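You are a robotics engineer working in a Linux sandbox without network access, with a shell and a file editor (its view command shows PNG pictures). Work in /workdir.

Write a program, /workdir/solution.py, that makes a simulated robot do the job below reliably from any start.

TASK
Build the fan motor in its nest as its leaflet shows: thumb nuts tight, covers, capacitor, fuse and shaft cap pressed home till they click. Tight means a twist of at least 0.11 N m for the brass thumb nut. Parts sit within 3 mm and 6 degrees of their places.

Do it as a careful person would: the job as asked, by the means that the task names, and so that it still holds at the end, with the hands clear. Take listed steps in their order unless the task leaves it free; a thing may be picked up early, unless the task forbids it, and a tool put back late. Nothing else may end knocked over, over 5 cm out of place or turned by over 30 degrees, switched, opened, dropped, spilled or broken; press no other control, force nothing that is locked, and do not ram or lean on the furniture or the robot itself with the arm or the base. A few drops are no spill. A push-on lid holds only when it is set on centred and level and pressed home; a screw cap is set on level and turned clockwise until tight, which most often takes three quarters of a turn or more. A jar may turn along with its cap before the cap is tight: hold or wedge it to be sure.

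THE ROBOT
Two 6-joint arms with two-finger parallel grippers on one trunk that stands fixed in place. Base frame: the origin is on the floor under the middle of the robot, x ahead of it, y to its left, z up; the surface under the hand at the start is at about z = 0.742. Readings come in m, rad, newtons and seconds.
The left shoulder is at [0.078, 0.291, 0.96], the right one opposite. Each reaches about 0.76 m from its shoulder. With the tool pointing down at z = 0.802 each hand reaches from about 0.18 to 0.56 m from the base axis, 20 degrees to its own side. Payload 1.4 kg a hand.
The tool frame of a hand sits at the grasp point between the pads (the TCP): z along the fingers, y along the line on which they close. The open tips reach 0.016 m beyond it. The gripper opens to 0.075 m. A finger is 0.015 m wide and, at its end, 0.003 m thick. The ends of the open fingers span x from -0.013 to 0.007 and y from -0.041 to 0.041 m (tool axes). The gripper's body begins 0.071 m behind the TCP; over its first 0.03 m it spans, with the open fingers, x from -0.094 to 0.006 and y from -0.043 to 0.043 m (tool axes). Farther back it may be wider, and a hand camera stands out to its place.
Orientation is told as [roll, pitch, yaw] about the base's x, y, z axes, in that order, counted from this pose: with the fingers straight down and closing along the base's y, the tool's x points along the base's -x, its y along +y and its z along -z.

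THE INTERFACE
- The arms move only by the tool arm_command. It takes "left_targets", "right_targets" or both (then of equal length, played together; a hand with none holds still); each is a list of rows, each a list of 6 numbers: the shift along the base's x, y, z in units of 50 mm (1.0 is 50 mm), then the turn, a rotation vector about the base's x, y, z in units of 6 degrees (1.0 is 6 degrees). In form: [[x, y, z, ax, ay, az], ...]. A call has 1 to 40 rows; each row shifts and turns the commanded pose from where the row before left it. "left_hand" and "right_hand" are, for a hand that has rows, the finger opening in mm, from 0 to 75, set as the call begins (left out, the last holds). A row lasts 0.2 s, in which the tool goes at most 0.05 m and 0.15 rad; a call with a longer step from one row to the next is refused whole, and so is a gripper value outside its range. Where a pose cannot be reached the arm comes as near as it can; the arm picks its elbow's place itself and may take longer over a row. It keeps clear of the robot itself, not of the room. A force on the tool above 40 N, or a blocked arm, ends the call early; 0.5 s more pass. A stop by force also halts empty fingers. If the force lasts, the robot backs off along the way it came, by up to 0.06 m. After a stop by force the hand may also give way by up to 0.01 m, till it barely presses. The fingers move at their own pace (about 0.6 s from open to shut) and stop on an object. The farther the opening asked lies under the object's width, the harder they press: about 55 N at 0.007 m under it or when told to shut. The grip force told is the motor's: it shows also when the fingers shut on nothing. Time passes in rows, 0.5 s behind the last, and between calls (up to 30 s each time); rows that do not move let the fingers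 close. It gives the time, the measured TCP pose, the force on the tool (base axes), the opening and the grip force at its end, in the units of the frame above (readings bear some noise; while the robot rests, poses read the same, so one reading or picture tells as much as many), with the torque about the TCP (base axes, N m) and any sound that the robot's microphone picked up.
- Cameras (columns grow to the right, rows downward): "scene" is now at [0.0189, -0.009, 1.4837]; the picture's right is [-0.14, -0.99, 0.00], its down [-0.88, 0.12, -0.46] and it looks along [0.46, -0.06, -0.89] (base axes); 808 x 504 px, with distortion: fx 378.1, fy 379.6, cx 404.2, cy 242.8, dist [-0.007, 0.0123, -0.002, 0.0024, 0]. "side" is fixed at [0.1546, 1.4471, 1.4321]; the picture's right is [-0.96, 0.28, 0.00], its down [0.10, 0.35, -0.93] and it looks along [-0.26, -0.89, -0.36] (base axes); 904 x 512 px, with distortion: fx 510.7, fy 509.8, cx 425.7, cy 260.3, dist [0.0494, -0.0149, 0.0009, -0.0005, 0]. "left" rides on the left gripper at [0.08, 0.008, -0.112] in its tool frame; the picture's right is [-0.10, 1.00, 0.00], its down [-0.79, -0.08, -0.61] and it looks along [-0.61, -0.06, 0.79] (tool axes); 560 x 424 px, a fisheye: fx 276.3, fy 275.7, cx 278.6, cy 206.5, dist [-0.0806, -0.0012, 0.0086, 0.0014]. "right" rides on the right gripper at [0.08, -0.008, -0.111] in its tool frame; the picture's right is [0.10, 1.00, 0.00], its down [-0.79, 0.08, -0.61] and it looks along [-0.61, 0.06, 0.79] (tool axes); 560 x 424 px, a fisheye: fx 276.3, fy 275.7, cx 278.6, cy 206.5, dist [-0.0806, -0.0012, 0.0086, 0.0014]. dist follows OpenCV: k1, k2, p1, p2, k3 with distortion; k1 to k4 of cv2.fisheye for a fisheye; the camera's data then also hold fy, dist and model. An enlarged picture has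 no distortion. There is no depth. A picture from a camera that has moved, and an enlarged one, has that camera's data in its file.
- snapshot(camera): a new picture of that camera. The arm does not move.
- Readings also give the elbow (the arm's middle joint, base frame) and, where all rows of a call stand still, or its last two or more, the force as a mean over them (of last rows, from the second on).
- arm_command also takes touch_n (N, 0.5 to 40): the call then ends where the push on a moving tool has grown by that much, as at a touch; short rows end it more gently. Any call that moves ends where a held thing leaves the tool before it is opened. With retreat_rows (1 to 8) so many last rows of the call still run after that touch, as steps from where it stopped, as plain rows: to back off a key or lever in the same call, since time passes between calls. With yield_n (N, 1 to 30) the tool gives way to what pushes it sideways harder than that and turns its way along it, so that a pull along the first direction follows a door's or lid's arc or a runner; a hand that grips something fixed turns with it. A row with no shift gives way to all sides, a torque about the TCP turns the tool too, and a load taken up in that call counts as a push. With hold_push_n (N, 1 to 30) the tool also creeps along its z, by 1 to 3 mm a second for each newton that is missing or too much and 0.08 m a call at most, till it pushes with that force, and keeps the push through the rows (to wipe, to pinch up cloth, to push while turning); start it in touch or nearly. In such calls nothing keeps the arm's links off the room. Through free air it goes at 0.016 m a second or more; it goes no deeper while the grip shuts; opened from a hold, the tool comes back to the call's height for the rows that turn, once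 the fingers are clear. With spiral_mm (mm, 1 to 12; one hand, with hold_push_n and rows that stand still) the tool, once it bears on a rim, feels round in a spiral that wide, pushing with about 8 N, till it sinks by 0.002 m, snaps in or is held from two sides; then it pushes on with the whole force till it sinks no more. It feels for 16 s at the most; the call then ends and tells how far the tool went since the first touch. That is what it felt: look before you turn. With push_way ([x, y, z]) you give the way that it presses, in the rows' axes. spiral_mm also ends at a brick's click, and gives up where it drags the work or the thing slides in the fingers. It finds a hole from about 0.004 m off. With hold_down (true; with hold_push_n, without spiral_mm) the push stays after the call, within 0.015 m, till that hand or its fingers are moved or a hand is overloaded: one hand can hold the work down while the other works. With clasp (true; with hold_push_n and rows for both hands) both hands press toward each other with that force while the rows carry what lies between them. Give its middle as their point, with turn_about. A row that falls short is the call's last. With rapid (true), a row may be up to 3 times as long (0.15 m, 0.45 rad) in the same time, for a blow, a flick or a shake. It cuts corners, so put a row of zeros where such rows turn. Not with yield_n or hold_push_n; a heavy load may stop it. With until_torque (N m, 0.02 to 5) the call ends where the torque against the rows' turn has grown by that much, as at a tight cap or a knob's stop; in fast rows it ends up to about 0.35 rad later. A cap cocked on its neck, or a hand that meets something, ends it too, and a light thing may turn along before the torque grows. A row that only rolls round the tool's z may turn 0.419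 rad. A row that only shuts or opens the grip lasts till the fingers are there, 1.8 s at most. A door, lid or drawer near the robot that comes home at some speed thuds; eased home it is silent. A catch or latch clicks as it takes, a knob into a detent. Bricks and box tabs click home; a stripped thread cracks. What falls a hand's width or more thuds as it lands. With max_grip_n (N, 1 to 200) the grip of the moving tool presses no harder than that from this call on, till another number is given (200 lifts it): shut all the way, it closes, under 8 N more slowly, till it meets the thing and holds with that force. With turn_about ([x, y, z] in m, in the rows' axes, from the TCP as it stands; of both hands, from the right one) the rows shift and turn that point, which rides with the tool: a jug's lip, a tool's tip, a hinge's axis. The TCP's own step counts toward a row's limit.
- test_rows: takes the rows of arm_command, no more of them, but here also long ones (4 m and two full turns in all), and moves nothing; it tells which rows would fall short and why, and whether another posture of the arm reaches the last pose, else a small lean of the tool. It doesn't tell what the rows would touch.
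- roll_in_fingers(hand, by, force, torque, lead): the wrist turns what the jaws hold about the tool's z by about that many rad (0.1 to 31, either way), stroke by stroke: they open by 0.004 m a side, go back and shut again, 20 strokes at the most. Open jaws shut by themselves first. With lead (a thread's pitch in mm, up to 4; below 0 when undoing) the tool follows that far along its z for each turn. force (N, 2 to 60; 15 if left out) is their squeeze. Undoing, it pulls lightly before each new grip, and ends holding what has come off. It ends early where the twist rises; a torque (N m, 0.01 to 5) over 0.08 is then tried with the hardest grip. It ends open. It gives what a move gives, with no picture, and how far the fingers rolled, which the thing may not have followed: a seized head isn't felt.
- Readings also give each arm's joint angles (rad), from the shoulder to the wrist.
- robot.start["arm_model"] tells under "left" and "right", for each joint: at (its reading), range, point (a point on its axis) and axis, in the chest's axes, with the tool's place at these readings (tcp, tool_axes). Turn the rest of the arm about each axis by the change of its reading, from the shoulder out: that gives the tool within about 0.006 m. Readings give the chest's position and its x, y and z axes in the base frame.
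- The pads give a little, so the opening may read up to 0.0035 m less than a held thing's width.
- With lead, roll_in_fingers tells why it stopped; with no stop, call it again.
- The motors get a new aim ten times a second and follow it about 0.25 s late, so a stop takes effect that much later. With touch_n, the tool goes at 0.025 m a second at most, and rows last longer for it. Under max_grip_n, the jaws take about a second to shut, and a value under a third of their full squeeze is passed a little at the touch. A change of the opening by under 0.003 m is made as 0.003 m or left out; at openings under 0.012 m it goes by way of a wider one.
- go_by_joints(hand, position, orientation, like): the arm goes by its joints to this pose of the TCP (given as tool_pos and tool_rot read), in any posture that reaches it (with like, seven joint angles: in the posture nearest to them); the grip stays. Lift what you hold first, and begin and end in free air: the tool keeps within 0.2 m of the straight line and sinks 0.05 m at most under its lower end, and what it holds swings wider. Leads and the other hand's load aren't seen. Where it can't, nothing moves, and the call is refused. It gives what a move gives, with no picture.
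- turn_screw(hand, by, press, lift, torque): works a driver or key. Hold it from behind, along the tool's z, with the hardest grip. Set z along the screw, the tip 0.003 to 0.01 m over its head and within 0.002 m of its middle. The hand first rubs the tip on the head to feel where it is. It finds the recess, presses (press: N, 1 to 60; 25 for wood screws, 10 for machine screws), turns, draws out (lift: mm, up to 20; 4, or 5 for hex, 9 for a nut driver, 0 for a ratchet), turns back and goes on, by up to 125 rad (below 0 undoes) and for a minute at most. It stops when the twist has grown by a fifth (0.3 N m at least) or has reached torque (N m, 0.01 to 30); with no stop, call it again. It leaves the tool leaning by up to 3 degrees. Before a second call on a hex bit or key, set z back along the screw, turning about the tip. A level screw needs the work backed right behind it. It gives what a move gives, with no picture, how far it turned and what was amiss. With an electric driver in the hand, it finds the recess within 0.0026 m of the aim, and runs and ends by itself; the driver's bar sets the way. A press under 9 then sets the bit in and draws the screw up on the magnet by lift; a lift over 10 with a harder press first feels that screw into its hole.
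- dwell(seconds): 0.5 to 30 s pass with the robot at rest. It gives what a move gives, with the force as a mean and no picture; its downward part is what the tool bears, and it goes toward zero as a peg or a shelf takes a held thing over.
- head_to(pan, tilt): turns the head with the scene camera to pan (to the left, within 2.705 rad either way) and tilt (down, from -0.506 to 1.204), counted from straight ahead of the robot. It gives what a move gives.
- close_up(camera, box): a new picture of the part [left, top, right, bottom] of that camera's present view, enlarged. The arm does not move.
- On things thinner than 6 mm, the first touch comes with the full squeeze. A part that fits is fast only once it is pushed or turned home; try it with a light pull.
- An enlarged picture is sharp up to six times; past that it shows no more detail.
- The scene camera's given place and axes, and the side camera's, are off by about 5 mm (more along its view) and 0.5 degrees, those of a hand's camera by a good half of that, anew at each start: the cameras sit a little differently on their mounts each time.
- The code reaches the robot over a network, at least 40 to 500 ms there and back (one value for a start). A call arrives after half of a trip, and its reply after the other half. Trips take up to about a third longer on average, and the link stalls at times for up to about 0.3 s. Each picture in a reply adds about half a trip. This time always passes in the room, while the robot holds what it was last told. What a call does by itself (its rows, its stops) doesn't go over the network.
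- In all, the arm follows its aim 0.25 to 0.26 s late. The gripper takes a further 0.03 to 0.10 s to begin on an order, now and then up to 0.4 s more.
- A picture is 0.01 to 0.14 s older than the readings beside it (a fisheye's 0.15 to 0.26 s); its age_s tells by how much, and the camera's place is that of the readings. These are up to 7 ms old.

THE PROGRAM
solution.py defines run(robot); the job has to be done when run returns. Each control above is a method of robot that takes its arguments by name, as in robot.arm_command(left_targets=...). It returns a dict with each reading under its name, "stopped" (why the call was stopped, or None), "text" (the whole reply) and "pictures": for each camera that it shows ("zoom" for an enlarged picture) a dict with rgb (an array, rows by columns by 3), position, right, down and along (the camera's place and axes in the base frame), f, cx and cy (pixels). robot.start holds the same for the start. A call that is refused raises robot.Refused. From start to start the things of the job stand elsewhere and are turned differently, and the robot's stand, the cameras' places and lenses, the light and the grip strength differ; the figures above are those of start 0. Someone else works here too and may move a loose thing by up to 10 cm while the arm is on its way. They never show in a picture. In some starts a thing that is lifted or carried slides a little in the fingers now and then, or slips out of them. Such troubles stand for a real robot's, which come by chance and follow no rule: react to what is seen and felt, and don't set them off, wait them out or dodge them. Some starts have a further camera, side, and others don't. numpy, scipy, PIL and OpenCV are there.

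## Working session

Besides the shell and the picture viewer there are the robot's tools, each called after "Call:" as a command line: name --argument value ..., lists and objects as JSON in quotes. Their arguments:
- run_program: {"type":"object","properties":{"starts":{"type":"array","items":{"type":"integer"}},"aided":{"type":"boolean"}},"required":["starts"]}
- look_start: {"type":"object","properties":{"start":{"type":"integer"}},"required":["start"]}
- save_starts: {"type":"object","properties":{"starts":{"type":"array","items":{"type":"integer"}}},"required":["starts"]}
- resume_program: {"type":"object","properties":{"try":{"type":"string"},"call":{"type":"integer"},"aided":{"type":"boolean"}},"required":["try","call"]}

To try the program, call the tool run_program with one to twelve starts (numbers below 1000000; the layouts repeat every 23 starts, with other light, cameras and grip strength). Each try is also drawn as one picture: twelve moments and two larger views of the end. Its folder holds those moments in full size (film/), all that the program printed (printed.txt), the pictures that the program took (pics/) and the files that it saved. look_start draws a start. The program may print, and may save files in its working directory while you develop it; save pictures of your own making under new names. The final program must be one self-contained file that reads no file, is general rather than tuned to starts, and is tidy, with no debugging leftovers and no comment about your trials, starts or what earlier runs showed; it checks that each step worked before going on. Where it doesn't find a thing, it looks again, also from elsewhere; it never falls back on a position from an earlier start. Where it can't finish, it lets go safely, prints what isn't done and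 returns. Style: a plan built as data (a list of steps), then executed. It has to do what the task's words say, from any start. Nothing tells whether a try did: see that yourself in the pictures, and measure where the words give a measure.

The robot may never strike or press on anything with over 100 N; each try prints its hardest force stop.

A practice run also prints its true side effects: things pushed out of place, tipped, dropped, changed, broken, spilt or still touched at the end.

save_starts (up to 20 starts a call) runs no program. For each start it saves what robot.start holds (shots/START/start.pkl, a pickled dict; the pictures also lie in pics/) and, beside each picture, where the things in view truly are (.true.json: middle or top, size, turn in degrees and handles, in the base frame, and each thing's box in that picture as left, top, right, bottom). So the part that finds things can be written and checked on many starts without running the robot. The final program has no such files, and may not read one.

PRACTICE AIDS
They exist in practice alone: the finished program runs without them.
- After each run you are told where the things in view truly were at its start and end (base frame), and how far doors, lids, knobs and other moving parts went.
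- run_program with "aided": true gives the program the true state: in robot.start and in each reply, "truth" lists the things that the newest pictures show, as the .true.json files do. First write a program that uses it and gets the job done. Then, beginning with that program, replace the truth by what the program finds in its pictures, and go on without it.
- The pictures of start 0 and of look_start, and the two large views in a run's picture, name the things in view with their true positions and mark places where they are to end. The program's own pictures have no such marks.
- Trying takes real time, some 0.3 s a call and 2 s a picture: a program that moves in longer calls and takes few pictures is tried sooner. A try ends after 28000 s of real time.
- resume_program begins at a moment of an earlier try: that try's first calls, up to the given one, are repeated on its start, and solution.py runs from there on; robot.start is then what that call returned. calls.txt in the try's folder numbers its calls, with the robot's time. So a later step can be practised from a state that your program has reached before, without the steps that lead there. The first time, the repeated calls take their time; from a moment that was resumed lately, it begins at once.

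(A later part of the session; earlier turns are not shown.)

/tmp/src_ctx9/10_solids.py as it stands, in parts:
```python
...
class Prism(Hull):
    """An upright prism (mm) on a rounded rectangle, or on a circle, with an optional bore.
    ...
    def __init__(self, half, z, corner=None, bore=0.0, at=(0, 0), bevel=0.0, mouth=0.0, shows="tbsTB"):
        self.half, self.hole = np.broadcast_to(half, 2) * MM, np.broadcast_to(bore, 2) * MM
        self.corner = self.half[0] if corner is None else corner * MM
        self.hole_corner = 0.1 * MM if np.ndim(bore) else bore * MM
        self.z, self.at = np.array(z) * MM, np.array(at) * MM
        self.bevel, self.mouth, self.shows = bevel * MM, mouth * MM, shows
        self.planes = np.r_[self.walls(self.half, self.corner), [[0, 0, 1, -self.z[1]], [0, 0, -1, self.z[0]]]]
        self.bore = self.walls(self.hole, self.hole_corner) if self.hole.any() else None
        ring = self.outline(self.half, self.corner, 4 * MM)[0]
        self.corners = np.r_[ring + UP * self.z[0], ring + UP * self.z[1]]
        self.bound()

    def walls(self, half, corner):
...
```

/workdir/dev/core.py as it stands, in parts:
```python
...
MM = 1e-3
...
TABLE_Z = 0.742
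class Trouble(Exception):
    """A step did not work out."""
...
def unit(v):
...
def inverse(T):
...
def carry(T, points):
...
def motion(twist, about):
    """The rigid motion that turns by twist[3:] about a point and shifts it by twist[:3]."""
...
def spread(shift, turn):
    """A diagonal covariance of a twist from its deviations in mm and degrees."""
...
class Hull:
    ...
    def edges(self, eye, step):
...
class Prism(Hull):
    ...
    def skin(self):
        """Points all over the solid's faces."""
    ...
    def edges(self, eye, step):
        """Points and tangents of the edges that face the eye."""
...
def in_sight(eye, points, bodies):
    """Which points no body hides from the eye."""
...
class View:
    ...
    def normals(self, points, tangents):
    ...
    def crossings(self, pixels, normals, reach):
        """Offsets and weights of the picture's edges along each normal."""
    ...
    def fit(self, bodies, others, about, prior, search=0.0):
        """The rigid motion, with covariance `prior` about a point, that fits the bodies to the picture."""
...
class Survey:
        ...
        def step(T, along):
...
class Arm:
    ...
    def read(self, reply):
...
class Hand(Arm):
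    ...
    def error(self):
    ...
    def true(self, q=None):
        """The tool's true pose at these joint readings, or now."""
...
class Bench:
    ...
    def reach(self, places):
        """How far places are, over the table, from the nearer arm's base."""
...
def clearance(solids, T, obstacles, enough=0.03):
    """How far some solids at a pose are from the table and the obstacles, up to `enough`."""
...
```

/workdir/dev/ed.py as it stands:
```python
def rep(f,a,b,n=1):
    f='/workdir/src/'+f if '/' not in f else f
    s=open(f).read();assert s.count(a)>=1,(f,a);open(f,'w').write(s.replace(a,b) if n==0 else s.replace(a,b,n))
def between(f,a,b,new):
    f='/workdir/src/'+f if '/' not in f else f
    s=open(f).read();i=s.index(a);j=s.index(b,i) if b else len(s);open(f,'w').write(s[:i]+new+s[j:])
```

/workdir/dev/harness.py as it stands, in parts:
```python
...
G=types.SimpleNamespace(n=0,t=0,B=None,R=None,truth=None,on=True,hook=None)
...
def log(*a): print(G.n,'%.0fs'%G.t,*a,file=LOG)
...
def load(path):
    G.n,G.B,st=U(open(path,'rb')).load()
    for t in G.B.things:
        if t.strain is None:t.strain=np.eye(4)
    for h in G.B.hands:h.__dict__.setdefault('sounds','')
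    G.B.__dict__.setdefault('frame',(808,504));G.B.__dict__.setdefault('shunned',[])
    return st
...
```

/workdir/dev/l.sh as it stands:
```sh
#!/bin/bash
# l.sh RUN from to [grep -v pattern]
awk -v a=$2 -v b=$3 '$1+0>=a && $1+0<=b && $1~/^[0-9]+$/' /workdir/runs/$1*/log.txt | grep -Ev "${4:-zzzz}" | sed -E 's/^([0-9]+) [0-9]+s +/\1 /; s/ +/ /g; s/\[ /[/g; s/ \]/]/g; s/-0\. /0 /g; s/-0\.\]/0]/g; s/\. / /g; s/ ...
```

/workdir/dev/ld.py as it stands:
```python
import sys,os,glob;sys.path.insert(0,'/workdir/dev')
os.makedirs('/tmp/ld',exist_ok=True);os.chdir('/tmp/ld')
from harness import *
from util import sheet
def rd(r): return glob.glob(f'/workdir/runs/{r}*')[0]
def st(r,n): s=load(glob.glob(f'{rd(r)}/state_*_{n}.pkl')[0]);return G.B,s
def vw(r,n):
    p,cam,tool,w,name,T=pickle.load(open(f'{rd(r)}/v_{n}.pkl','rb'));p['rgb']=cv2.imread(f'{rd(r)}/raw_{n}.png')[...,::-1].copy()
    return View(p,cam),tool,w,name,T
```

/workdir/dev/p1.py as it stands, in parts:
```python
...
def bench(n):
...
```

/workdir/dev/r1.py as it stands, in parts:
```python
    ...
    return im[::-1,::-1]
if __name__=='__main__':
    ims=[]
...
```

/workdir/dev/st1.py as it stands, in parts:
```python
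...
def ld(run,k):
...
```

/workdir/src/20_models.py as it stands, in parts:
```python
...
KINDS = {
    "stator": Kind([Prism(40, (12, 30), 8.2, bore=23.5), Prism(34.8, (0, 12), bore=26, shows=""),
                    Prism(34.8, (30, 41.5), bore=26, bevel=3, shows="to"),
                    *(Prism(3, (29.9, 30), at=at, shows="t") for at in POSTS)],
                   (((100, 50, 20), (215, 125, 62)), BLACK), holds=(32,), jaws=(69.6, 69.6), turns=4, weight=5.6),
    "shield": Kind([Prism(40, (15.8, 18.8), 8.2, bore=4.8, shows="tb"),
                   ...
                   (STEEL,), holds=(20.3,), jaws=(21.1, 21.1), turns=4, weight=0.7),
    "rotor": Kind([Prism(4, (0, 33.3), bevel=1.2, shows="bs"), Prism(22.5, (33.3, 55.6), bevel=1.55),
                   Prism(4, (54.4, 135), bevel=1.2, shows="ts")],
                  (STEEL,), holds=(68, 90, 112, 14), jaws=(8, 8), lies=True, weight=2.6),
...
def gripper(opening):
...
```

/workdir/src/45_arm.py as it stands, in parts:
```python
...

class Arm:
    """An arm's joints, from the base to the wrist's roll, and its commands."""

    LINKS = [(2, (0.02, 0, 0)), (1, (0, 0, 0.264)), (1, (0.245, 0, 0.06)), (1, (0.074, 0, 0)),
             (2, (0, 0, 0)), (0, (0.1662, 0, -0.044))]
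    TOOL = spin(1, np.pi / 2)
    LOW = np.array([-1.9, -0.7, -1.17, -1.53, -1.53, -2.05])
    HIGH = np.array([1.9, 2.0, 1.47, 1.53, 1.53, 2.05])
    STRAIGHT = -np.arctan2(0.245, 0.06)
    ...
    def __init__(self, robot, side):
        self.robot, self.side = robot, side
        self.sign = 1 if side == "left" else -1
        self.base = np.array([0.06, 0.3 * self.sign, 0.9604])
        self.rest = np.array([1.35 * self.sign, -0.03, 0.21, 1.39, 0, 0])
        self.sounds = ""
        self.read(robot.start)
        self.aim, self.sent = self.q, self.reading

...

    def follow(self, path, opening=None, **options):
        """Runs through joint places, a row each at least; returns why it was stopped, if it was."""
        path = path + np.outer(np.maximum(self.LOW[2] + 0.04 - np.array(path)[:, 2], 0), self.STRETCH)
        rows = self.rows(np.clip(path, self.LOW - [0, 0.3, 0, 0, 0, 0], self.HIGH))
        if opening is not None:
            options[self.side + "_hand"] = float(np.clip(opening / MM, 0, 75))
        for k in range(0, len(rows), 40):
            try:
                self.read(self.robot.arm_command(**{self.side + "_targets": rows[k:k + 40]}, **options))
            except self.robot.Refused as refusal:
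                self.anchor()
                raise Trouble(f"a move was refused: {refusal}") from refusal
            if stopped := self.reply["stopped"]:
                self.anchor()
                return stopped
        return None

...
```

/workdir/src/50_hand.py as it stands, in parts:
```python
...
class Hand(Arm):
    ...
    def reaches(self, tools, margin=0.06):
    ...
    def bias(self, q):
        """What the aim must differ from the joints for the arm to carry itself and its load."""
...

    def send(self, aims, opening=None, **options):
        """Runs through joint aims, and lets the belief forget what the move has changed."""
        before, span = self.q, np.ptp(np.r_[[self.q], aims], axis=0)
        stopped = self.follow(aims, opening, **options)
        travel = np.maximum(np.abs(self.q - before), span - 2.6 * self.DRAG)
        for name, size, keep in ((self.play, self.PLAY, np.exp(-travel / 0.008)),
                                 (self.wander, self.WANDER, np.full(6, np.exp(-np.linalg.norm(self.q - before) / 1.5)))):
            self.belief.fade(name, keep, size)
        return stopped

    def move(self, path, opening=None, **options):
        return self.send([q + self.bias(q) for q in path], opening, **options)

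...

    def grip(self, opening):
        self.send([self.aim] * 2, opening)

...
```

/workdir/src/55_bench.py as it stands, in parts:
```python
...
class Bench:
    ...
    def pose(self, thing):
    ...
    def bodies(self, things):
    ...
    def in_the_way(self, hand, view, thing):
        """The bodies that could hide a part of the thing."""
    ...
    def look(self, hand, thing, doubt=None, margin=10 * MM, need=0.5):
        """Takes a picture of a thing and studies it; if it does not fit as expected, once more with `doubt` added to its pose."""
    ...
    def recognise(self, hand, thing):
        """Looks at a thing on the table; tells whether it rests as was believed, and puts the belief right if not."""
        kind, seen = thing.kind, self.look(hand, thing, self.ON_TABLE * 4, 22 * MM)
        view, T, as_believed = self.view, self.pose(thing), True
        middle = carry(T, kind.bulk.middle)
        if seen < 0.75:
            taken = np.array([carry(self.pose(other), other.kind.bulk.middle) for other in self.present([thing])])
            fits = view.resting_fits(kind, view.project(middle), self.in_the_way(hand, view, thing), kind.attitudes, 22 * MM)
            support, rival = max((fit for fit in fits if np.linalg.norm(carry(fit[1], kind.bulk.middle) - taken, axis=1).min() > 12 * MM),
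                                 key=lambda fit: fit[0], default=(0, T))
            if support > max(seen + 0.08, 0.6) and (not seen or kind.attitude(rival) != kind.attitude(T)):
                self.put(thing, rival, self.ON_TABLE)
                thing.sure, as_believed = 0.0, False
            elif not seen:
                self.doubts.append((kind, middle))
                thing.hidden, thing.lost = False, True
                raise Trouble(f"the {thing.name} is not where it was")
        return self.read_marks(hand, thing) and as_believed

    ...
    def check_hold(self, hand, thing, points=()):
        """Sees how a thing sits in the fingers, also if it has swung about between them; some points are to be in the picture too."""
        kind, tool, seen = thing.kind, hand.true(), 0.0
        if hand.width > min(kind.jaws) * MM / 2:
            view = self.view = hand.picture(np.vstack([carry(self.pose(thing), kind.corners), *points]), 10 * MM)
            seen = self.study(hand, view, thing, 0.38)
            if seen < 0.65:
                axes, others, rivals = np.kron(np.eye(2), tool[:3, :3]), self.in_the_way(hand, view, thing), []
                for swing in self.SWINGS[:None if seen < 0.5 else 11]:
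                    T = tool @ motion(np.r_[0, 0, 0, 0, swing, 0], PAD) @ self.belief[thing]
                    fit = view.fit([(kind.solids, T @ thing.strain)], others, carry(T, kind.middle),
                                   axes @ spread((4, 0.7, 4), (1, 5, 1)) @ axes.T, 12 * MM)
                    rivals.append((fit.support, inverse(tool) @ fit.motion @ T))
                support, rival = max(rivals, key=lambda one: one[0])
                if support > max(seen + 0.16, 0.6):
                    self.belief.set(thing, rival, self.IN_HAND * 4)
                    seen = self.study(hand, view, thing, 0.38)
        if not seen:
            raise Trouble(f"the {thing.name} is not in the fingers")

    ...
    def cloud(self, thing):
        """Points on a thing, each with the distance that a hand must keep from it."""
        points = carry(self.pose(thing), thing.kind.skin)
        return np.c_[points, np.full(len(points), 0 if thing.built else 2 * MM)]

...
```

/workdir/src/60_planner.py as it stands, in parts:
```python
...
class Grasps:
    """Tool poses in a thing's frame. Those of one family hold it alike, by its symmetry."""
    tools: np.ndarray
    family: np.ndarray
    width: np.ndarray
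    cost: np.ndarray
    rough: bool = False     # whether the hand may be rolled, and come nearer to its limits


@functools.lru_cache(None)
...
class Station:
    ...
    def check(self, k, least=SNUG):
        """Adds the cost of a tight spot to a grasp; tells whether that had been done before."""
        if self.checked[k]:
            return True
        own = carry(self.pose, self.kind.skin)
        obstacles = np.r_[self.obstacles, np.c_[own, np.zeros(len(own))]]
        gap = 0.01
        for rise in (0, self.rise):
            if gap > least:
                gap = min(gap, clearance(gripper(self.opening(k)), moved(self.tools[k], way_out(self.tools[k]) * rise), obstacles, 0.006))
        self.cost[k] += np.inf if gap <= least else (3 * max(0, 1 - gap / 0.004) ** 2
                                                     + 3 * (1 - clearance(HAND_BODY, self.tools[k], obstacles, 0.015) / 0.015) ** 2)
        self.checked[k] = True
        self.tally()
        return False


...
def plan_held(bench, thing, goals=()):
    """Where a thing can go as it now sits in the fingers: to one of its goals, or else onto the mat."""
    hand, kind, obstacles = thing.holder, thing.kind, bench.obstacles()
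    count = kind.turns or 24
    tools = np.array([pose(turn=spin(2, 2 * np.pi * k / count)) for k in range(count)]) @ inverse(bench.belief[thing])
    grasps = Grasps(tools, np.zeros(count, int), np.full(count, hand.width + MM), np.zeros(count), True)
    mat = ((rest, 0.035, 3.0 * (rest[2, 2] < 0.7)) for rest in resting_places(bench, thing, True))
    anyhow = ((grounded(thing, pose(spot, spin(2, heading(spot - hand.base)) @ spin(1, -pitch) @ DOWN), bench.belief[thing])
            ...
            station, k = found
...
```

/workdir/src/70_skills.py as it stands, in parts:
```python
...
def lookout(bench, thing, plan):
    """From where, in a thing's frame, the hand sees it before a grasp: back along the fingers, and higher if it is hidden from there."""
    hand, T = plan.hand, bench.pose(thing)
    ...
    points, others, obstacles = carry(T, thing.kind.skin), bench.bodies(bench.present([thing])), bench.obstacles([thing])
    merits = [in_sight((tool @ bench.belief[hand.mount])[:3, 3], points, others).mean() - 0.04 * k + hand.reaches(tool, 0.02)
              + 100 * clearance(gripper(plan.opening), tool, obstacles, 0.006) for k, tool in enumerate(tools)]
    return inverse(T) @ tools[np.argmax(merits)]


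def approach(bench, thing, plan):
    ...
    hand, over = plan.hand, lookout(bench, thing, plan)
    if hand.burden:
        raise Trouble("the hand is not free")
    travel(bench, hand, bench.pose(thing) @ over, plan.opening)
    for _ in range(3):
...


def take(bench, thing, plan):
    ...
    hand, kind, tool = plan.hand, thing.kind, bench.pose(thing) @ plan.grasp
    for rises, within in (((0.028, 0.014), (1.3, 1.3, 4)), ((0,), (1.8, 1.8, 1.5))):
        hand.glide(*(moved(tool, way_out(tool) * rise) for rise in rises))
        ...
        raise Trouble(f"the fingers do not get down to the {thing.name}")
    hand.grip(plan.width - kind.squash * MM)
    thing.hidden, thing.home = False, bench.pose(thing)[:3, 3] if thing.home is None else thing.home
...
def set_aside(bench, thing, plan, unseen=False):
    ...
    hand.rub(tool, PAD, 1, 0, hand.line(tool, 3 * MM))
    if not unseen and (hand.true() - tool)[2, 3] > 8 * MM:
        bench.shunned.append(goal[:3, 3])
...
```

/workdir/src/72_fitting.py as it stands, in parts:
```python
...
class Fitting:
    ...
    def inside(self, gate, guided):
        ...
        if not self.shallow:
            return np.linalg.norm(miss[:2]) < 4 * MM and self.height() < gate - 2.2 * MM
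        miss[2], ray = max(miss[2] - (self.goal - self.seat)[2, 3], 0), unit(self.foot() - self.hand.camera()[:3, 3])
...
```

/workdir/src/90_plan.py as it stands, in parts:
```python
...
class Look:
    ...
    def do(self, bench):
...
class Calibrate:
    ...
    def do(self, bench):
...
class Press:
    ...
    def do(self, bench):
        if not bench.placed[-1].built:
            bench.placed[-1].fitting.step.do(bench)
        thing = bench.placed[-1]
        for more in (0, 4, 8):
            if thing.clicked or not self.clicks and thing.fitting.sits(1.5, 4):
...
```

View /workdir/pics/a.png

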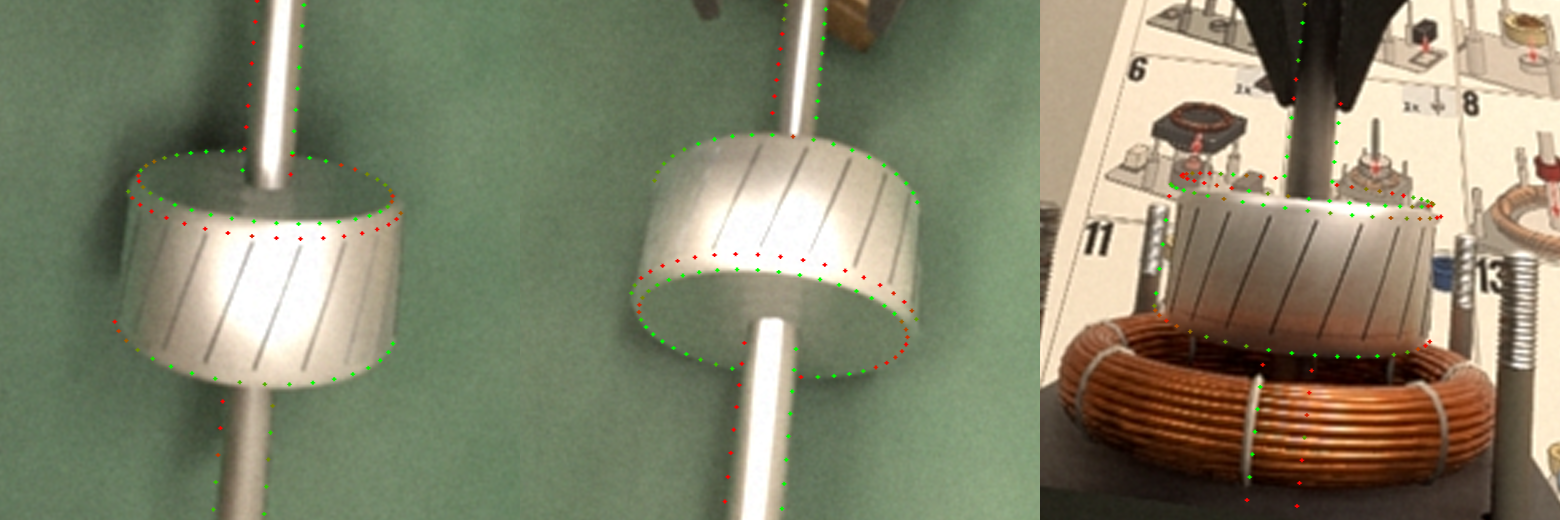

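```bash
cd /workdir; sed -n '9,18p;60,64p' src/30_vision.py; sed -n '/def blocks/,/^$/p' src/10_solids.py; bash dev/l.sh 038_start127 350 452 | grep "enter.rub\|see spacer" | awk '{printf "%s ", ($2=="see")? "S"$4"/"$6 : "| "$1" "$6" "$7" "$8}' | cut -c1-900; echo; bash dev/l.sh 038_start127 480 540 | grep "enter.rub\|PLAN\|STEP\|enter.glide" | cut -c1-110 | head -14
```

```text
def in_sight(eye, points, bodies):
    """Which points no body hides from the eye."""
    seen = np.ones(len(points), bool)
    for solids, T in bodies:
        back = inverse(T)
        start, local = carry(back, eye), carry(back, points)
        for solid in solids:
            seen[seen] = ~solid.hides(start, local[seen], 0.9 * MM)
    return seen

    def visible(self, points, bodies):
        seen = self.holds(self.project(points), 4)
        seen[seen] = in_sight(self.eye, points[seen], bodies)
        return seen

SNO/0.00 SNO/0.00 | 358 [2.1 -0.1 47.5] SNO/0.00 | 367 [0.7 0.4 47.6] SNO/0.00 | 373 [1.3 0.9 47.7] SNO/0.00 | 381 [1.5 -1.2 47.6] SNO/0.00 | 389 [-1.1 -0.1 47.7] SNO/0.00 | 398 [2.3 1.6 51.3] SNO/0.00 | 407 [1.3 1.9 48] SNO/0.00 | 416 [1.7 -4.2 43.2] SNO/0.00 | 425 [-0.4 1.9 47.7] SNO/0.00 | 433 [3.3 -1.2 47.4] SNO/0.00 | 439 [2.3 0.9 47.5] SNO/0.00 | 448 [-0.8 -1.6 48.2] SNO/0.00 

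486 PLAN rotor right pitch -29>64 final True cost 7.3 open 22 goal at [0 0 14.3] tilt [0 0] yaw -0.0
493 PLAN rotor right pitch -28>62 final True cost 2.3 open 14 goal at [0 0 14.3] tilt [0 0] yaw 75.0
501 r enter.glide 10 at [-2.6 -0.5 52.4] tilt [0.1 0.3] yaw 75.6 F [0.1 -0.2 -1.4] w7.3 g59 
503 r enter.glide 4 at [1.1 3.7 47.6] tilt [-0.2 -0.8] yaw 75.0 F [0.4 0.3 -1.6] w7.3 g58 
504 r enter.rub 15 at [-0.6 1 47.7] tilt [-0.1 -0.8] yaw 75.3 F [-1.6 -0.2 -2.5] w7.3 g59 
508 r enter.glide 3 at [-1.3 -0.5 53.9] tilt [0.2 0.1] yaw 75.2 F [-0.1 -0.3 -3.6] w7.3 g59 
510 r enter.glide 4 at [-0.6 -2.8 42.6] tilt [0.1 0.1] yaw 75.2 F [0.1 0.3 -1.7] w7.3 g59 
517 ==== STEP 17 set the spacer in
517 PLAN spacer right pitch 28>28 final True cost 3.0 open 30 goal at [0 0 70] tilt [0 0] yaw -0.0
529 PLAN spacer right pitch 28>28 final True cost 0.7 open 21 goal at [0 0 70] tilt [0 0] yaw 45.0
534 r enter.glide 4 at [0.2 0.3 147] tilt [-0.2 -0.2] yaw 45.2 F [1.4 1.7 0.7] w14.3 g59 
```

```bash
cd /workdir; sed -n '/def hides/,/^$/p' src/10_solids.py; cat > dev/r2.py <<'E'
from ld import *
import re,random,collections
names=sys.argv[1].split(',')
random.seed(1);res=collections.defaultdict(list)
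for r in('038_start123','038_start127','038_start129','038_start133','038_start122','038_start126'):
    L=open(rd(r)+'/log.txt').read()
    for name in names:
        ns=[int(x) for x in re.findall(r'^(\d+) \d+s\s+see %s (?:ok|NO) sup 0.[3-9]'%name,L,re.M)]
        ns=[n for n in dict.fromkeys(ns) if os.path.exists(f'{rd(r)}/v_{n}.pkl')];random.shuffle(ns);c=0
        for n in ns:
            V,tool,w,nm,T=vw(r,n)
            if nm!=name or T[2,3]>TABLE_Z+.03 and np.linalg.norm(T[:2,3]-tool[:2,3])<.03 and T[2,2]>.9 and name=='rotor' and T[2,3]<TABLE_Z+.075:continue
            k=KINDS[name];f=V.fit([(k.solids,T)],[(gripper(w)[:3],tool)],carry(T,k.middle),spread(3,2),6*MM)
            res[name+(' lying' if T[2,2]<.7 else '')].append((f.support,f.count));c+=1
            if c>=6:break
for k,v in res.items():v=np.array(v);print(k,len(v),'support',np.round(np.percentile(v[:,0],[0,25,50,75]),2).tolist(),'n',v[:,1].mean().round())
E
cd dev; python r2.py "rotor,black cover,blue cover,felt ring"; cd ..; cat > /tmp/e1.py <<'E'
import sys;sys.path.insert(0,'/workdir/dev')
from ed import *
rep('src/10_solids.py','np.r_[self.walls(self.half, self.corner), [[0,','np.r_[self.walls(self.half, self.corner) + [0, 0, 0, 0.009 * self.corner], [[0,')
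rep('src/20_models.py','''Prism(22.5, (33.3, 55.6), bevel=1.55),
''','''Prism(22.5, (33.3, 55.6), bevel=1.55, shows="tbso"),
                   Prism(21, (33.3, 55.6), shows="tb"), ''')
rep('src/20_models.py','''shows="tb"),                    Prism(4, (54.4''','''shows="tb"), Prism(4, (54.4''')
E
python /tmp/e1.py; python dev/build.py; cd dev;  python r2.py "rotor,black cover,blue cover,felt ring"
```

```text
    def hides(self, eye, points, slack):
        rays = points - eye
        length = np.linalg.norm(rays, axis=1)
        hidden = np.zeros(len(points), bool)
        near = np.linalg.norm(np.cross(rays, self.middle - eye), axis=1) < self.radius * length
        if near.any():
            enter, leave = self.span(self.planes, eye, rays[near])
            enter, leave = np.maximum(enter, 0), np.minimum(leave, 1)
            inside = np.maximum(leave - enter, 0)
            if self.bore is not None:
                a, b = self.span(self.bore, eye, rays[near])
                inside -= np.maximum(np.minimum(b, leave) - np.maximum(a, enter), 0)
            hidden[near] = inside * length[near] > slack
        return hidden

    def hides(self, eye, points, slack):
        return np.zeros(len(points), bool)

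rotor 16 support [0.48, 0.58, 0.64, 0.68] n 143.0
rotor lying 20 support [0.44, 0.51, 0.55, 0.63] n 156.0
black cover 34 support [0.41, 0.83, 0.85, 0.88] n 654.0
felt ring 34 support [0.29, 0.4, 0.48, 0.85] n 356.0
blue cover 18 support [0.63, 0.67, 0.72, 0.75] n 598.0
rotor 16 support [0.48, 0.64, 0.73, 0.77] n 124.0
rotor lying 20 support [0.47, 0.57, 0.64, 0.74] n 141.0
black cover 34 support [0.49, 0.82, 0.86, 0.89] n 728.0
felt ring 34 support [0.29, 0.4, 0.5, 0.86] n 386.0
blue cover 18 support [0.64, 0.68, 0.72, 0.75] n 640.0
```

```bash
cd /workdir; bash dev/l.sh 038_start131 76 124 | grep -v "nudge\|marks\|let_go" | cut -c1-150 | head -52
```

```text
76 r take.glide 12 tcp [390.2 -159.9 773.6] F [0.6 -0.3 0.9] w52.1 g0 
80 r take.glide 5 tcp [393.4 -158.8 761.9] F [-0.3 -0.9 1.2] w52.1 g0 
84 r take.grip 2 tcp [390.9 -159.6 761.6] F [0 0.5 -0.2] w37.2 g54 
85 r take.settle 20 at [-0.4 -159.2 43.6] tilt [-6 -57] yaw -89.0 F [0 0.3 -0.2] w37.2 g54 
86 see capacitor ok sup 0.56 n237 d [1.7 1 -1.2] [-0.2 0.3 -0.5] at [0.2 -157.6 42.4] tilt [-6.5 -56.9] yaw -91.6
86 see capacitor ok sup 0.82 n126 d [-0.5 -0.7 -1.8] [-4.8 6.2 -1.1] at [1.1 -159.1 36.3] tilt [-8.5 -54.9] yaw -96.9
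86 PLAN capacitor right pitch 48>-28 final False cost 2.5 open 44 goal at [287.4 -139 0] tilt [0 0] yaw 119.5
88 r travel.settle 47 at [289.3 -139.5 23.2] tilt [-0.3 0] yaw 119.5 F [2.2 -0.6 -0.9] w37.2 g54 
89 see capacitor ok sup 0.46 n239 d [0.1 0.3 -2.3] [0.6 -0.7 0] at [289.2 -138.9 21.2] tilt [-0.3 -0.9] yaw 119.6
89 see capacitor ok sup 0.95 n68 d [0.2 0.8 -0.4] [-1.5 0.7 0] at [308.4 -173.9 45.6] tilt [-25.6 46.6] yaw -55.6
90 r set_aside.rub 24 at [303.9 -173 26.7] tilt [-25.7 47.2] yaw -57.0 F [1.8 -0.6 3] w37.2 g54 
91 r rise.glide 9 at [301.6 -173.5 52.4] tilt [-25.9 47.2] yaw -57.6 F [0 0.8 -0.7] w37.2 g54 
91 PRINT Trouble: something is in the way where the capacitor was to be set down
91 PLAN capacitor right pitch -29>-0 final False cost 0.8 open 44 goal at [8.7 -129.6 28.9] tilt [-13 -35.1] yaw 67.7
93 r travel.settle 44 at [8 -131.7 47.6] tilt [-13.2 -34.8] yaw 67.5 F [0.4 0.9 -0.3] w37.2 g54 
94 see capacitor NO sup 0.35 n249 d [0.9 0.4 0.4] [-0.5 -1.1 -0.7] at [8 -131.7 47.6] tilt [-13.2 -34.8] yaw 67.5
94 see capacitor ok sup 0.47 n112 d [0.7 -5.4 -0.3] [-1.5 9 1.9] at [13.4 -131.5 45.7] tilt [-15.6 -39.5] yaw 71.6
95 r set_aside.rub 23 at [8.8 -134.9 43.5] tilt [-12.8 -35.9] yaw 67.6 F [-0.3 -0.9 10.9] w37.2 g54 
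96 r rise.glide 9 at [7.7 -136.4 72.6] tilt [-12.9 -36.4] yaw 67.7 F [0.1 -0.1 -1] w37.2 g54 
96 PRINT Trouble: something is in the way where the capacitor was to be set down
96 PRINT Trouble: there is no place to put the capacitor
96 PRINT Trouble: there is no place to put the capacitor
97 r clear_hands.park 22 at [77.2 -638.5 256.7] tilt [-38.9 21.5] yaw -28.5 F [-0.9 1.3 -0.9] w37.2 g54 
101 SURVEY lost []
101 PLAN capacitor right pitch -161>-18 final False cost 24.5 open 52 goal at [246.2 -172.1 9] tilt [-32.4 47.2] yaw -31.0
101 PRINT Trouble: the hand is not free
101 PRINT Trouble: there is no place to put the capacitor
101 PRINT Trouble: there is no place to put the capacitor
101 PRINT Trouble: there is no place to put the capacitor
105 SURVEY lost []
105 PLAN capacitor None
105 PLAN capacitor None
105 PLAN capacitor None
105 PLAN capacitor None
105 PLAN capacitor None
105 PRINT Trouble: no grasp brings the capacitor to its place
105 PLAN capacitor right pitch -3>0 final False cost 1.1 open 44 goal at [3623.2 1219.4 20.4] tilt [-10.5 -55] yaw -159.2
106 r travel.settle 35 at [3622.2 1216.5 30.7] tilt [-10.5 -55.1] yaw -160.2 F [-0.7 0.3 -0.3] w37.1 g54 
107 see capacitor NO sup 0.32 n53 d [11.4 24.9 0.4] [-1.5 3.7 0.1] at [3622.2 1216.5 30.7] tilt [-10.5 -55.1] yaw -160.2
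107 PRINT Trouble: the capacitor is not in the fingers
107 PLAN capacitor right pitch -0>0 final False cost 1.1 open 44 goal at [3623.2 1219.4 20.4] tilt [-10.5 -55] yaw -159.2
108 r travel.settle 16 at [3625.4 1217 61.5] tilt [-10.5 -55] yaw -159.2 F [0 1.8 0.7] w37.1 g54 
109 see capacitor NO sup 0.29 n53 d [7.9 19.5 -21.3] [2.9 -4.4 0.1] at [3625.4 1217 61.5] tilt [-10.5 -55] yaw -159.2
109 PRINT Trouble: the capacitor is not in the fingers
109 PLAN capacitor right pitch 0>0 final False cost 1.1 open 44 goal at [3623.2 1219.4 20.4] tilt [-10.5 -55] yaw -159.2
110 r travel.settle 16 at [3619.6 1225.8 32.8] tilt [-10.4 -55.1] yaw -159.6 F [0.1 -0.1 -0.5] w37.1 g53 
111 r set_aside.rub 22 at [3624.7 1220 29.4] tilt [-10.4 -55] yaw -159.6 F [1.1 -0.2 -0.8] w37.1 g54 
113 TEXT heard: thud, thud
114 TEXT heard: thud
114 r rise.glide 10 tcp [400.8 -140.5 979.3] F [-1.8 -0.3 -0.3] w52.1 g0 
115 r clear_hands.park 19 tcp [131.2 -509.7 1000.4] F [0 -0.9 1.3] w52.1 g0 
119 SURVEY lost []
```

```bash
cd /workdir; cat > dev/r3.py <<'E'
from ld import *
def draw(V,kind,T,others,size=400):
    P,t=V.edges([(kind.solids,T)],others);px,n=V.normals(P,t);o,w=V.crossings(px,n,5)
    s=np.minimum((w*np.exp(-.5*(o/1.1)**2)).sum(1)/.5,1)
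    k=size/V.rgb.shape[0];im=cv2.resize((255*(V.rgb/255.)**.6).astype(np.uint8),(size,size),interpolation=cv2.INTER_AREA)
    for u,x in zip(px*k,s):cv2.circle(im,tuple(int(v*16) for v in u),18,(int(255*(1-x)),int(255*x),0),-1,cv2.LINE_AA,4)
    return im[::-1,::-1]
if __name__=='__main__':
    ims=[]
    for a in sys.argv[2:]:
        r,n=a.split(':');V,tool,w,name,T=vw(r,int(n));k=KINDS[name];o=[(gripper(w)[:3],tool)]
        f=V.fit([(k.solids,T)],o,carry(T,k.middle),spread(2,2),5*MM);print(name,round(f.support,2),f.count);ims.append(draw(V,k,f.motion@T,o,int(sys.argv[1])))
    cv2.imwrite('/workdir/pics/a.png',np.hstack(ims)[...,::-1])
E
cd dev; python r3.py 480 038_start131:86 038_start131:89 038_start131:94
```

```text
capacitor 0.6 272
capacitor 0.82 216
capacitor 0.28 226
```

View /workdir/pics/a.png

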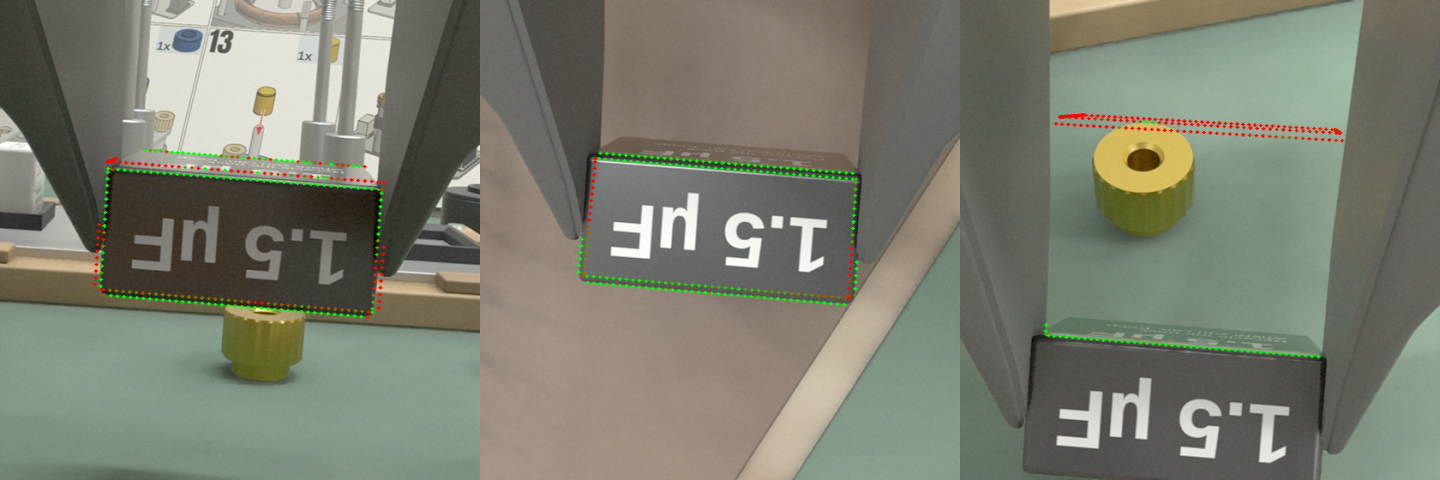

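```bash
cd /workdir; cat > /tmp/e1.py <<'E'
import sys;sys.path.insert(0,'/workdir/dev')
from ed import *
between('src/55_bench.py','''                axes, others, rivals =''','''                    self.belief.set(thing, rival, self.IN_HAND * 4)''','''                axes, others, rivals = np.kron(np.eye(2), tool[:3, :3]), self.in_the_way(hand, view, thing), []
                edges = len(view.edges(self.bodies([thing]), others)[0]) + 1
                for swing in self.SWINGS[:None if seen < 0.5 else 11]:
                    T = tool @ motion(np.r_[0, 0, 0, 0, swing, 0], PAD) @ self.belief[thing]
                    fit = view.fit([(kind.solids, T @ thing.strain)], others, carry(T, kind.middle),
                                   axes @ spread((4, 0.7, 4), (1, 5, 1)) @ axes.T, 12 * MM)
                    rivals.append((fit.support * min(1, fit.count / edges) ** 0.5, fit.support, inverse(tool) @ fit.motion @ T))
                merit, support, rival = max(rivals, key=lambda one: one[0])
                if support > 0.6 and merit > max(seen, 0.3) + 0.16:
''')
rep('src/55_bench.py','self.look(hand, thing, self.ON_TABLE * 4, 22 * MM)','self.look(hand, thing, self.ON_TABLE * 4, 22 * MM, 0.45)')
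rep('src/55_bench.py','''        return np.c_[points, np.full(len(points), 0 if thing.built else 2 * MM)]''','''        topples = thing.kind is KINDS["rotor"] and self.pose(thing)[2, 2] > 0.7
        return np.c_[points, np.full(len(points), 0 if thing.built else 14 * MM if topples else 2 * MM)]''')
rep('src/72_fitting.py','return np.linalg.norm(miss[:2]) < 4 * MM and','return np.linalg.norm(miss[:2]) < 6 * MM and')
rep('src/70_skills.py','(hand.true() - tool)[2, 3] > 8 * MM','(hand.true() - tool)[2, 3] > 13 * MM')
rep('src/70_skills.py','''    if hand.burden:
        raise Trouble("the hand is not free")
''','')
rep('src/90_plan.py','''            step.do(bench)
            return True
''','''            if not any(hand.burden for hand in bench.hands):
                step.do(bench)
                return True
''')
rep('src/60_planner.py','''    rough: bool = False     # whether the hand may be rolled, and come nearer to its limits
''','''    rough: bool = False     # whether the hand may be rolled, and come nearer to its limits
    taken: bool = False     # whether the thing is in the fingers already
''')
rep('src/60_planner.py','own = carry(self.pose, self.kind.skin)','own = carry(self.pose, self.kind.skin[:0 if self.grasps.taken else None])')
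rep('src/60_planner.py','np.zeros(count), True)','np.zeros(count), True, True)')
E
python /tmp/e1.py; bash dev/l.sh 038_start131 300 350 | grep -v "marks\|let_go\|None" | cut -c1-150 | head -50; grep -n "STEP 3[3-5]" -A12 runs/038_start131/log.txt | cut -c1-110 | head -14
```

```text
300 r home_in.nudge 2 tcp [707.6 -114.3 783.9] F [-0.3 0.3 0.3] w66.6 g0 
301 r take.grip 2 tcp [707.8 -113.6 785.4] F [-1.5 0.2 0] w51.0 g54 
302 r take.settle 20 at [195.6 80.2 35.4] tilt [-0.3 -0.5] yaw -158.9 F [2.6 -0.1 -0.1] w51.0 g54 
303 see stand ok sup 0.69 n468 d [0.7 0.5 2.4] [0 0.3 0] at [195.7 80.9 37.7] tilt [-0.1 -0.3] yaw -158.9
304 r travel.settle 35 at [-44.3 -152.8 25.2] tilt [0 -0.5] yaw -159.2 F [0.2 0 -0.9] w51.0 g55 
305 see stand ok sup 0.67 n467 d [0 0 0] [0 -0.1 0] at [-44.3 -152.8 25.3] tilt [0 -0.5] yaw -159.2
306 r set_aside.rub 24 at [-44.8 -159.3 -1.1] tilt [0.1 0.5] yaw -158.9 F [0 -0.2 -0.3] w51.0 g54 
309 r rise.glide 10 tcp [369.5 -115.5 819.3] F [0.2 -0.3 -0.7] w65.9 g0 
309 PLAN shaft cap right pitch 54>54 final True cost 5.7 open 34 goal at [-215.5 83.9 7.2] tilt [48.7 -30.2] yaw -30.3
310 r travel.settle 34 tcp [735.7 -149.7 781.8] F [-2.2 -0.1 0.1] w33.9 g0 
311 see shaft cap ok sup 0.59 n74 d [-3.1 -0.1 1.7] [0.1 -0.1 -5] at [252.9 100 7.2] tilt [39.3 -41.7] yaw 123.3
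312 r approach.settle 16 tcp [730.5 -145.4 782] F [-0.6 -1.2 0.3] w33.9 g0 
313 see shaft cap ok sup 0.59 n98 d [-3.7 1.4 1.2] [0.1 0 -0.2] at [251.7 99.2 7.2] tilt [39 -41.9] yaw 124.6
314 r take.glide 13 tcp [758.3 -145 774.2] F [-3.3 -0.3 -0.1] w33.9 g0 
315 r take.glide 5 tcp [763 -141.9 770.2] F [-4.2 -1.4 0.9] w33.9 g0 
316 r home_in.nudge 2 tcp [757.9 -145.5 760.3] F [-3.6 -1.1 1.9] w33.8 g0 
317 r home_in.nudge 2 tcp [761.3 -142.9 761.3] F [-5 -1.6 0.1] w33.9 g0 
318 r take.grip 2 tcp [762.5 -142.1 762.9] F [-1.6 -0.7 -0.4] w0.0 g42 
321 r rise.glide 10 tcp [762.2 -142.1 801.6] F [3.8 0.5 -0.8] w8.1 g0 
321 PRINT Trouble: the fingers did not close on the shaft cap
322 r clear_hands.park 31 tcp [124.2 -505.7 998.6] F [-0.4 0.5 -1.1] w8.1 g0 
326 SURVEY lost []
326 ==== STEP 15 set the stator in
326 PLAN stator right pitch 24>24 final True cost 3.4 open 75 goal at [0 0 38] tilt [0 0] yaw -0.0
328 r travel.settle 42 tcp [326.3 25.6 823.7] F [1.2 0 -0.1] w75.0 g0 
329 see stator ok sup 0.84 n233 d [-0.3 1.7 1.6] [0.3 0.2 0] at [-182 -80.1 0] tilt [0.2 0.1] yaw 96.9
330 r take.glide 9 tcp [332.1 36.8 805.5] F [0.2 -0.5 -0.3] w75.0 g0 
331 r take.glide 5 tcp [334.5 36.4 791.7] F [0.2 0.5 1.2] w75.0 g0 
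332 r take.grip 2 tcp [334 36.6 791.6] F [-0.6 -0.2 2.9] w68.6 g54 
333 STOPPED stopped in row 7 (right hand): the held thing left the tool; the commanded pose is now the measured one
334 r take.settle 20 at [-189.7 -58.3 54.4] tilt [1.8 -3.8] yaw 96.7 F [-0.5 0.1 -0.9] w0.0 g42 
334 PRINT Trouble: stopped in row 7 (right hand): the held thing left the tool; the commanded pose is now the measured one
335 r clear_hands.park 28 tcp [130.7 -511.6 1000.2] F [1 -0.9 -0.4] w0.0 g42 
339 SURVEY lost []
339 PLAN stator right pitch 24>24 final True cost 3.4 open 75 goal at [0 0 38] tilt [0 0] yaw 0.0
341 r travel.settle 41 tcp [322 12.5 824.8] F [0.5 -0.5 0.7] w75.0 g0 
342 see stator ok sup 0.86 n233 d [0.2 1.1 1.1] [0.3 0.3 -0.1] at [-175.7 -92.3 0] tilt [0.2 0.1] yaw 96.8
343 r take.glide 9 tcp [328 22.8 804.4] F [-0.1 -0.7 0.8] w75.0 g0 
344 r home_in.nudge 2 tcp [328.4 23.4 804.5] F [0.5 0.4 -1.1] w75.0 g0 
345 r take.glide 5 tcp [328.9 22.4 790] F [-0.6 -1 1.8] w75.0 g0 
346 r home_in.nudge 2 tcp [329.4 22.7 790.9] F [-0.5 0.7 -0.5] w75.0 g0 
347 r take.grip 2 tcp [329.1 22.9 790.9] F [0.8 0.8 -0.4] w68.6 g54 
348 r take.settle 20 at [-176.2 -92.2 34.1] tilt [0.5 0.1] yaw 96.8 F [0.1 1 -6.5] w68.6 g54 
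349 see stator ok sup 0.84 n262 d [0 0 0.7] [0.2 0.1 0] at [-176.3 -92.1 34.7] tilt [0.7 0] yaw 96.8
349 PLAN stator right pitch 25>24 final True cost 1.1 open 75 goal at [0 0 38] tilt [0 0] yaw 90.0
350 r travel.settle 28 at [-1 -2.1 96] tilt [0.4 0.5] yaw 90.0 F [-1.3 -0.3 -6.9] w68.6 g54 
1149:1002 2609s ==== STEP 33 set the shaft cap in
1150-1002 2609s PLAN shaft cap None
1151-1002 2609s PLAN shaft cap None
1152-1002 2609s PLAN shaft cap None
1153-1002 2609s PLAN shaft cap None
1154-1002 2609s PLAN shaft cap None
1155-1002 2609s PRINT Trouble: no grasp brings the shaft cap to its place
1156-1003 2616s   r clear_hands.park 26 tcp [ 127.8 -502.2  997.9] F [-0.2  1.8  0. ] w48.4 g0 
1157-1007 2616s SURVEY lost []
1158-1007 2616s PLAN shaft cap None
1159-1007 2616s PLAN shaft cap None
1160-1007 2616s PLAN shaft cap None
1161-1007 2616s PLAN shaft cap None
--
```

```bash
cd /workdir; python dev/v2.py 380 038_start131:311 038_start131:313; python - <<'E'
import cv2,numpy as np
r='runs/038_start131/';ims=[]
for n in (6,326):
    im=cv2.imread(r+f'survey_{n}.jpg');h,w=im.shape[:2]
    ims.append(im[int(.08*h):int(.08*h)+380,int(.47*w):int(.47*w)+380])
cv2.imwrite('pics/a.png',np.hstack([cv2.imread('pics/a.png'),*ims]))
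E
python - <<'E'
import sys;sys.path.insert(0,'/workdir/dev')
from st1 import *
for k in (3,14,15,33):
    B=ld('038_start131',k);r=[t for t in B.things if t.name=='shaft cap'][0];m=carry(B.pose(r),r.kind.middle)
    print(k,harness.G.n,m*1e3,B.pose(r)[:3,2].round(2).tolist(),'reach %.3f'%B.reach(m),B.hands[1].error()*1e3)
import json
print([t for t in json.load(open('/workdir/shots/16/pics/000_scene.true.json'))['things'] if 'block' in t['name']])
E
```

```text
3 23 [ 774.9 -147.   749.2] [0.1, -1.0, 0.0] reach 0.731 [  9.    2.   -3.3  42.8 -18.5 -34. ]
14 269 [ 775.3 -146.9  749.2] [0.07, -1.0, 0.0] reach 0.732 [ 11.4   6.2  -5.2  47.5 -19.7 -34.5]
15 326 [ 846.9 -112.8  749.2] [0.67, -0.75, -0.0] reach 0.809 [ 11.2   6.9  -6.4  45.7 -19.  -32.7]
33 1002 [ 846.9 -112.8  749.2] [0.67, -0.75, -0.0] reach 0.809 [  9.3   8.2  -6.8  48.7 -16.3 -36.2]
[]
```

View /workdir/pics/a.png

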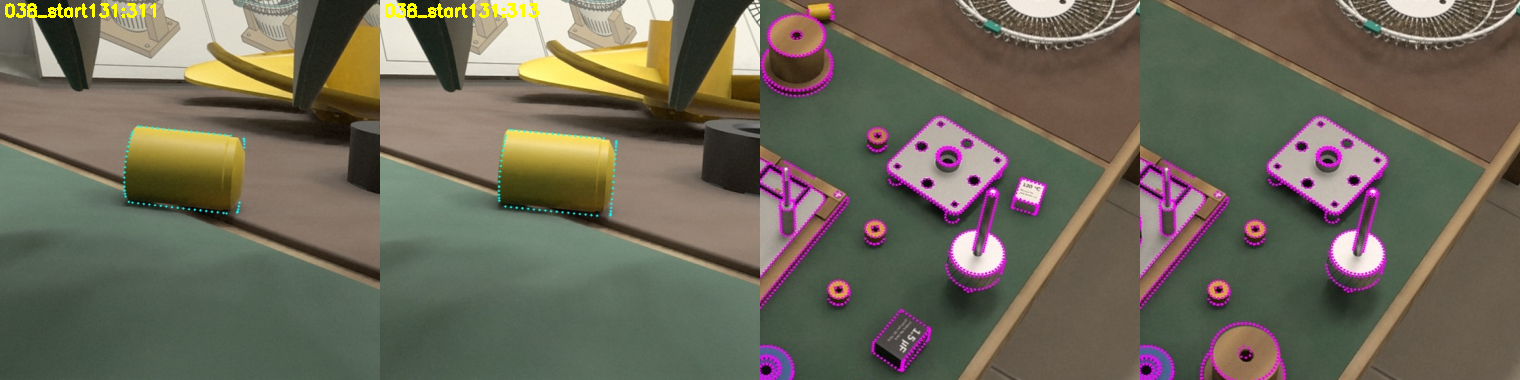

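```bash
cd /workdir; cat > /tmp/e1.py <<'E'
import sys;sys.path.insert(0,'/workdir/dev')
from ed import *
rep('src/45_arm.py','''    def follow(self, path, opening=None, **options):
        """Runs through joint places, a row each at least; returns why it was stopped, if it was."""
''','''    def follow(self, path, opening=None, most_grip=FULL_GRIP):
        """Runs through joint places, a row each at least; returns why it was stopped, if it was."""
''')
rep('src/45_arm.py','''        if opening is not None:
            options[self.side + "_hand"] = float(np.clip(opening / MM, 0, 75))
''','''        options = {}
        if opening is not None:
            options[self.side + "_hand"] = float(np.clip(opening / MM, 0, 75))
            if most_grip != self.most_grip:
                options["max_grip_n"] = self.most_grip = most_grip
''')
rep('src/45_arm.py','''        self.sounds = ""
''','''        self.sounds, self.most_grip = "", FULL_GRIP
''')
rep('src/45_arm.py','''class Arm:''','''FULL_GRIP, LIGHT_GRIP = 200, 9      # N


class Arm:''')
rep('src/50_hand.py','def send(self, aims, opening=None, **options):','def send(self, aims, opening=None, most_grip=FULL_GRIP):')
rep('src/50_hand.py','self.follow(aims, opening, **options)','self.follow(aims, opening, most_grip)')
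rep('src/50_hand.py','''    def move(self, path, opening=None, **options):
        return self.send([q + self.bias(q) for q in path], opening, **options)''','''    def move(self, path, opening=None):
        return self.send([q + self.bias(q) for q in path], opening)''')
rep('src/50_hand.py','''    def grip(self, opening):
        self.send([self.aim] * 2, opening)''','''    def grip(self, opening, most=FULL_GRIP):
        self.send([self.aim] * (2 if most == FULL_GRIP else 7), opening, most)''')
between('src/70_skills.py','''    merits = [in_sight(''','''    return inverse(T) @ tools[np.argmax(merits)]''','''
    def merit(tool):
        eye = (tool @ bench.belief[hand.mount])[:3, 3]
        return (in_sight(eye, points, others).mean() + 0.6 * min(unit(eye - points.mean(0))[2], 0.5) - 2 * tool[2, 3]
                + hand.reaches(tool, 0.02) + 100 * clearance(gripper(plan.opening), tool, obstacles, 0.006))

''')
rep('src/70_skills.py','tools[np.argmax(merits)]','max(tools, key=merit)')
rep('src/70_skills.py','back along the fingers, and higher if it is hidden from there."""','back along the fingers, and higher for a better view."""')
rep('src/70_skills.py','((0,), (1.8, 1.8, 1.5))','((-2 * MM * plan.rough,), (1.8, 1.8, 1.5))')
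rep('src/70_skills.py','hand.grip(plan.width - kind.squash * MM)','hand.grip(plan.width - kind.squash * MM, LIGHT_GRIP if plan.rough else FULL_GRIP)')
E
python /tmp/e1.py; sed -i "s/    for h in G.B.hands:h.__dict__.setdefault('sounds','')/    for h in G.B.hands:h.__dict__.setdefault('sounds','');h.__dict__.setdefault('most_grip',200)/" dev/harness.py; grep -n "PRINT\|OTHERWISE\|SURVEY\|STEP 1[37]\|STEP 27" runs/038_start120/log.txt | cut -d: -f2- | cut -c1-120 | head -30;  python - <<'E'
import cv2,numpy as np
im=cv2.imread('runs/038_start120/survey_6.jpg');h,w=im.shape[:2]
cv2.imwrite('pics/a.png',im[int(.42*h):int(.9*h),int(.2*w):int(.75*w)])
E
```

```text
6 7s SURVEY lost ['spacer', 'bush']
26 96s PRINT Trouble: the fuse is not where it was
31 101s SURVEY lost ['spacer', 'bush']
252 543s ==== STEP 13 set the spacer in
329 696s ==== STEP 17 set the spacer in
339 734s PRINT Trouble: the spacer is not where it was
344 738s SURVEY lost ['spacer']
348 757s PRINT Trouble: the spacer is not where it was
353 762s SURVEY lost ['spacer']
380 829s PRINT Trouble: the spacer does not sit right
385 834s SURVEY lost []
410 895s PRINT Trouble: the spacer does not sit right
415 902s SURVEY lost []
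```

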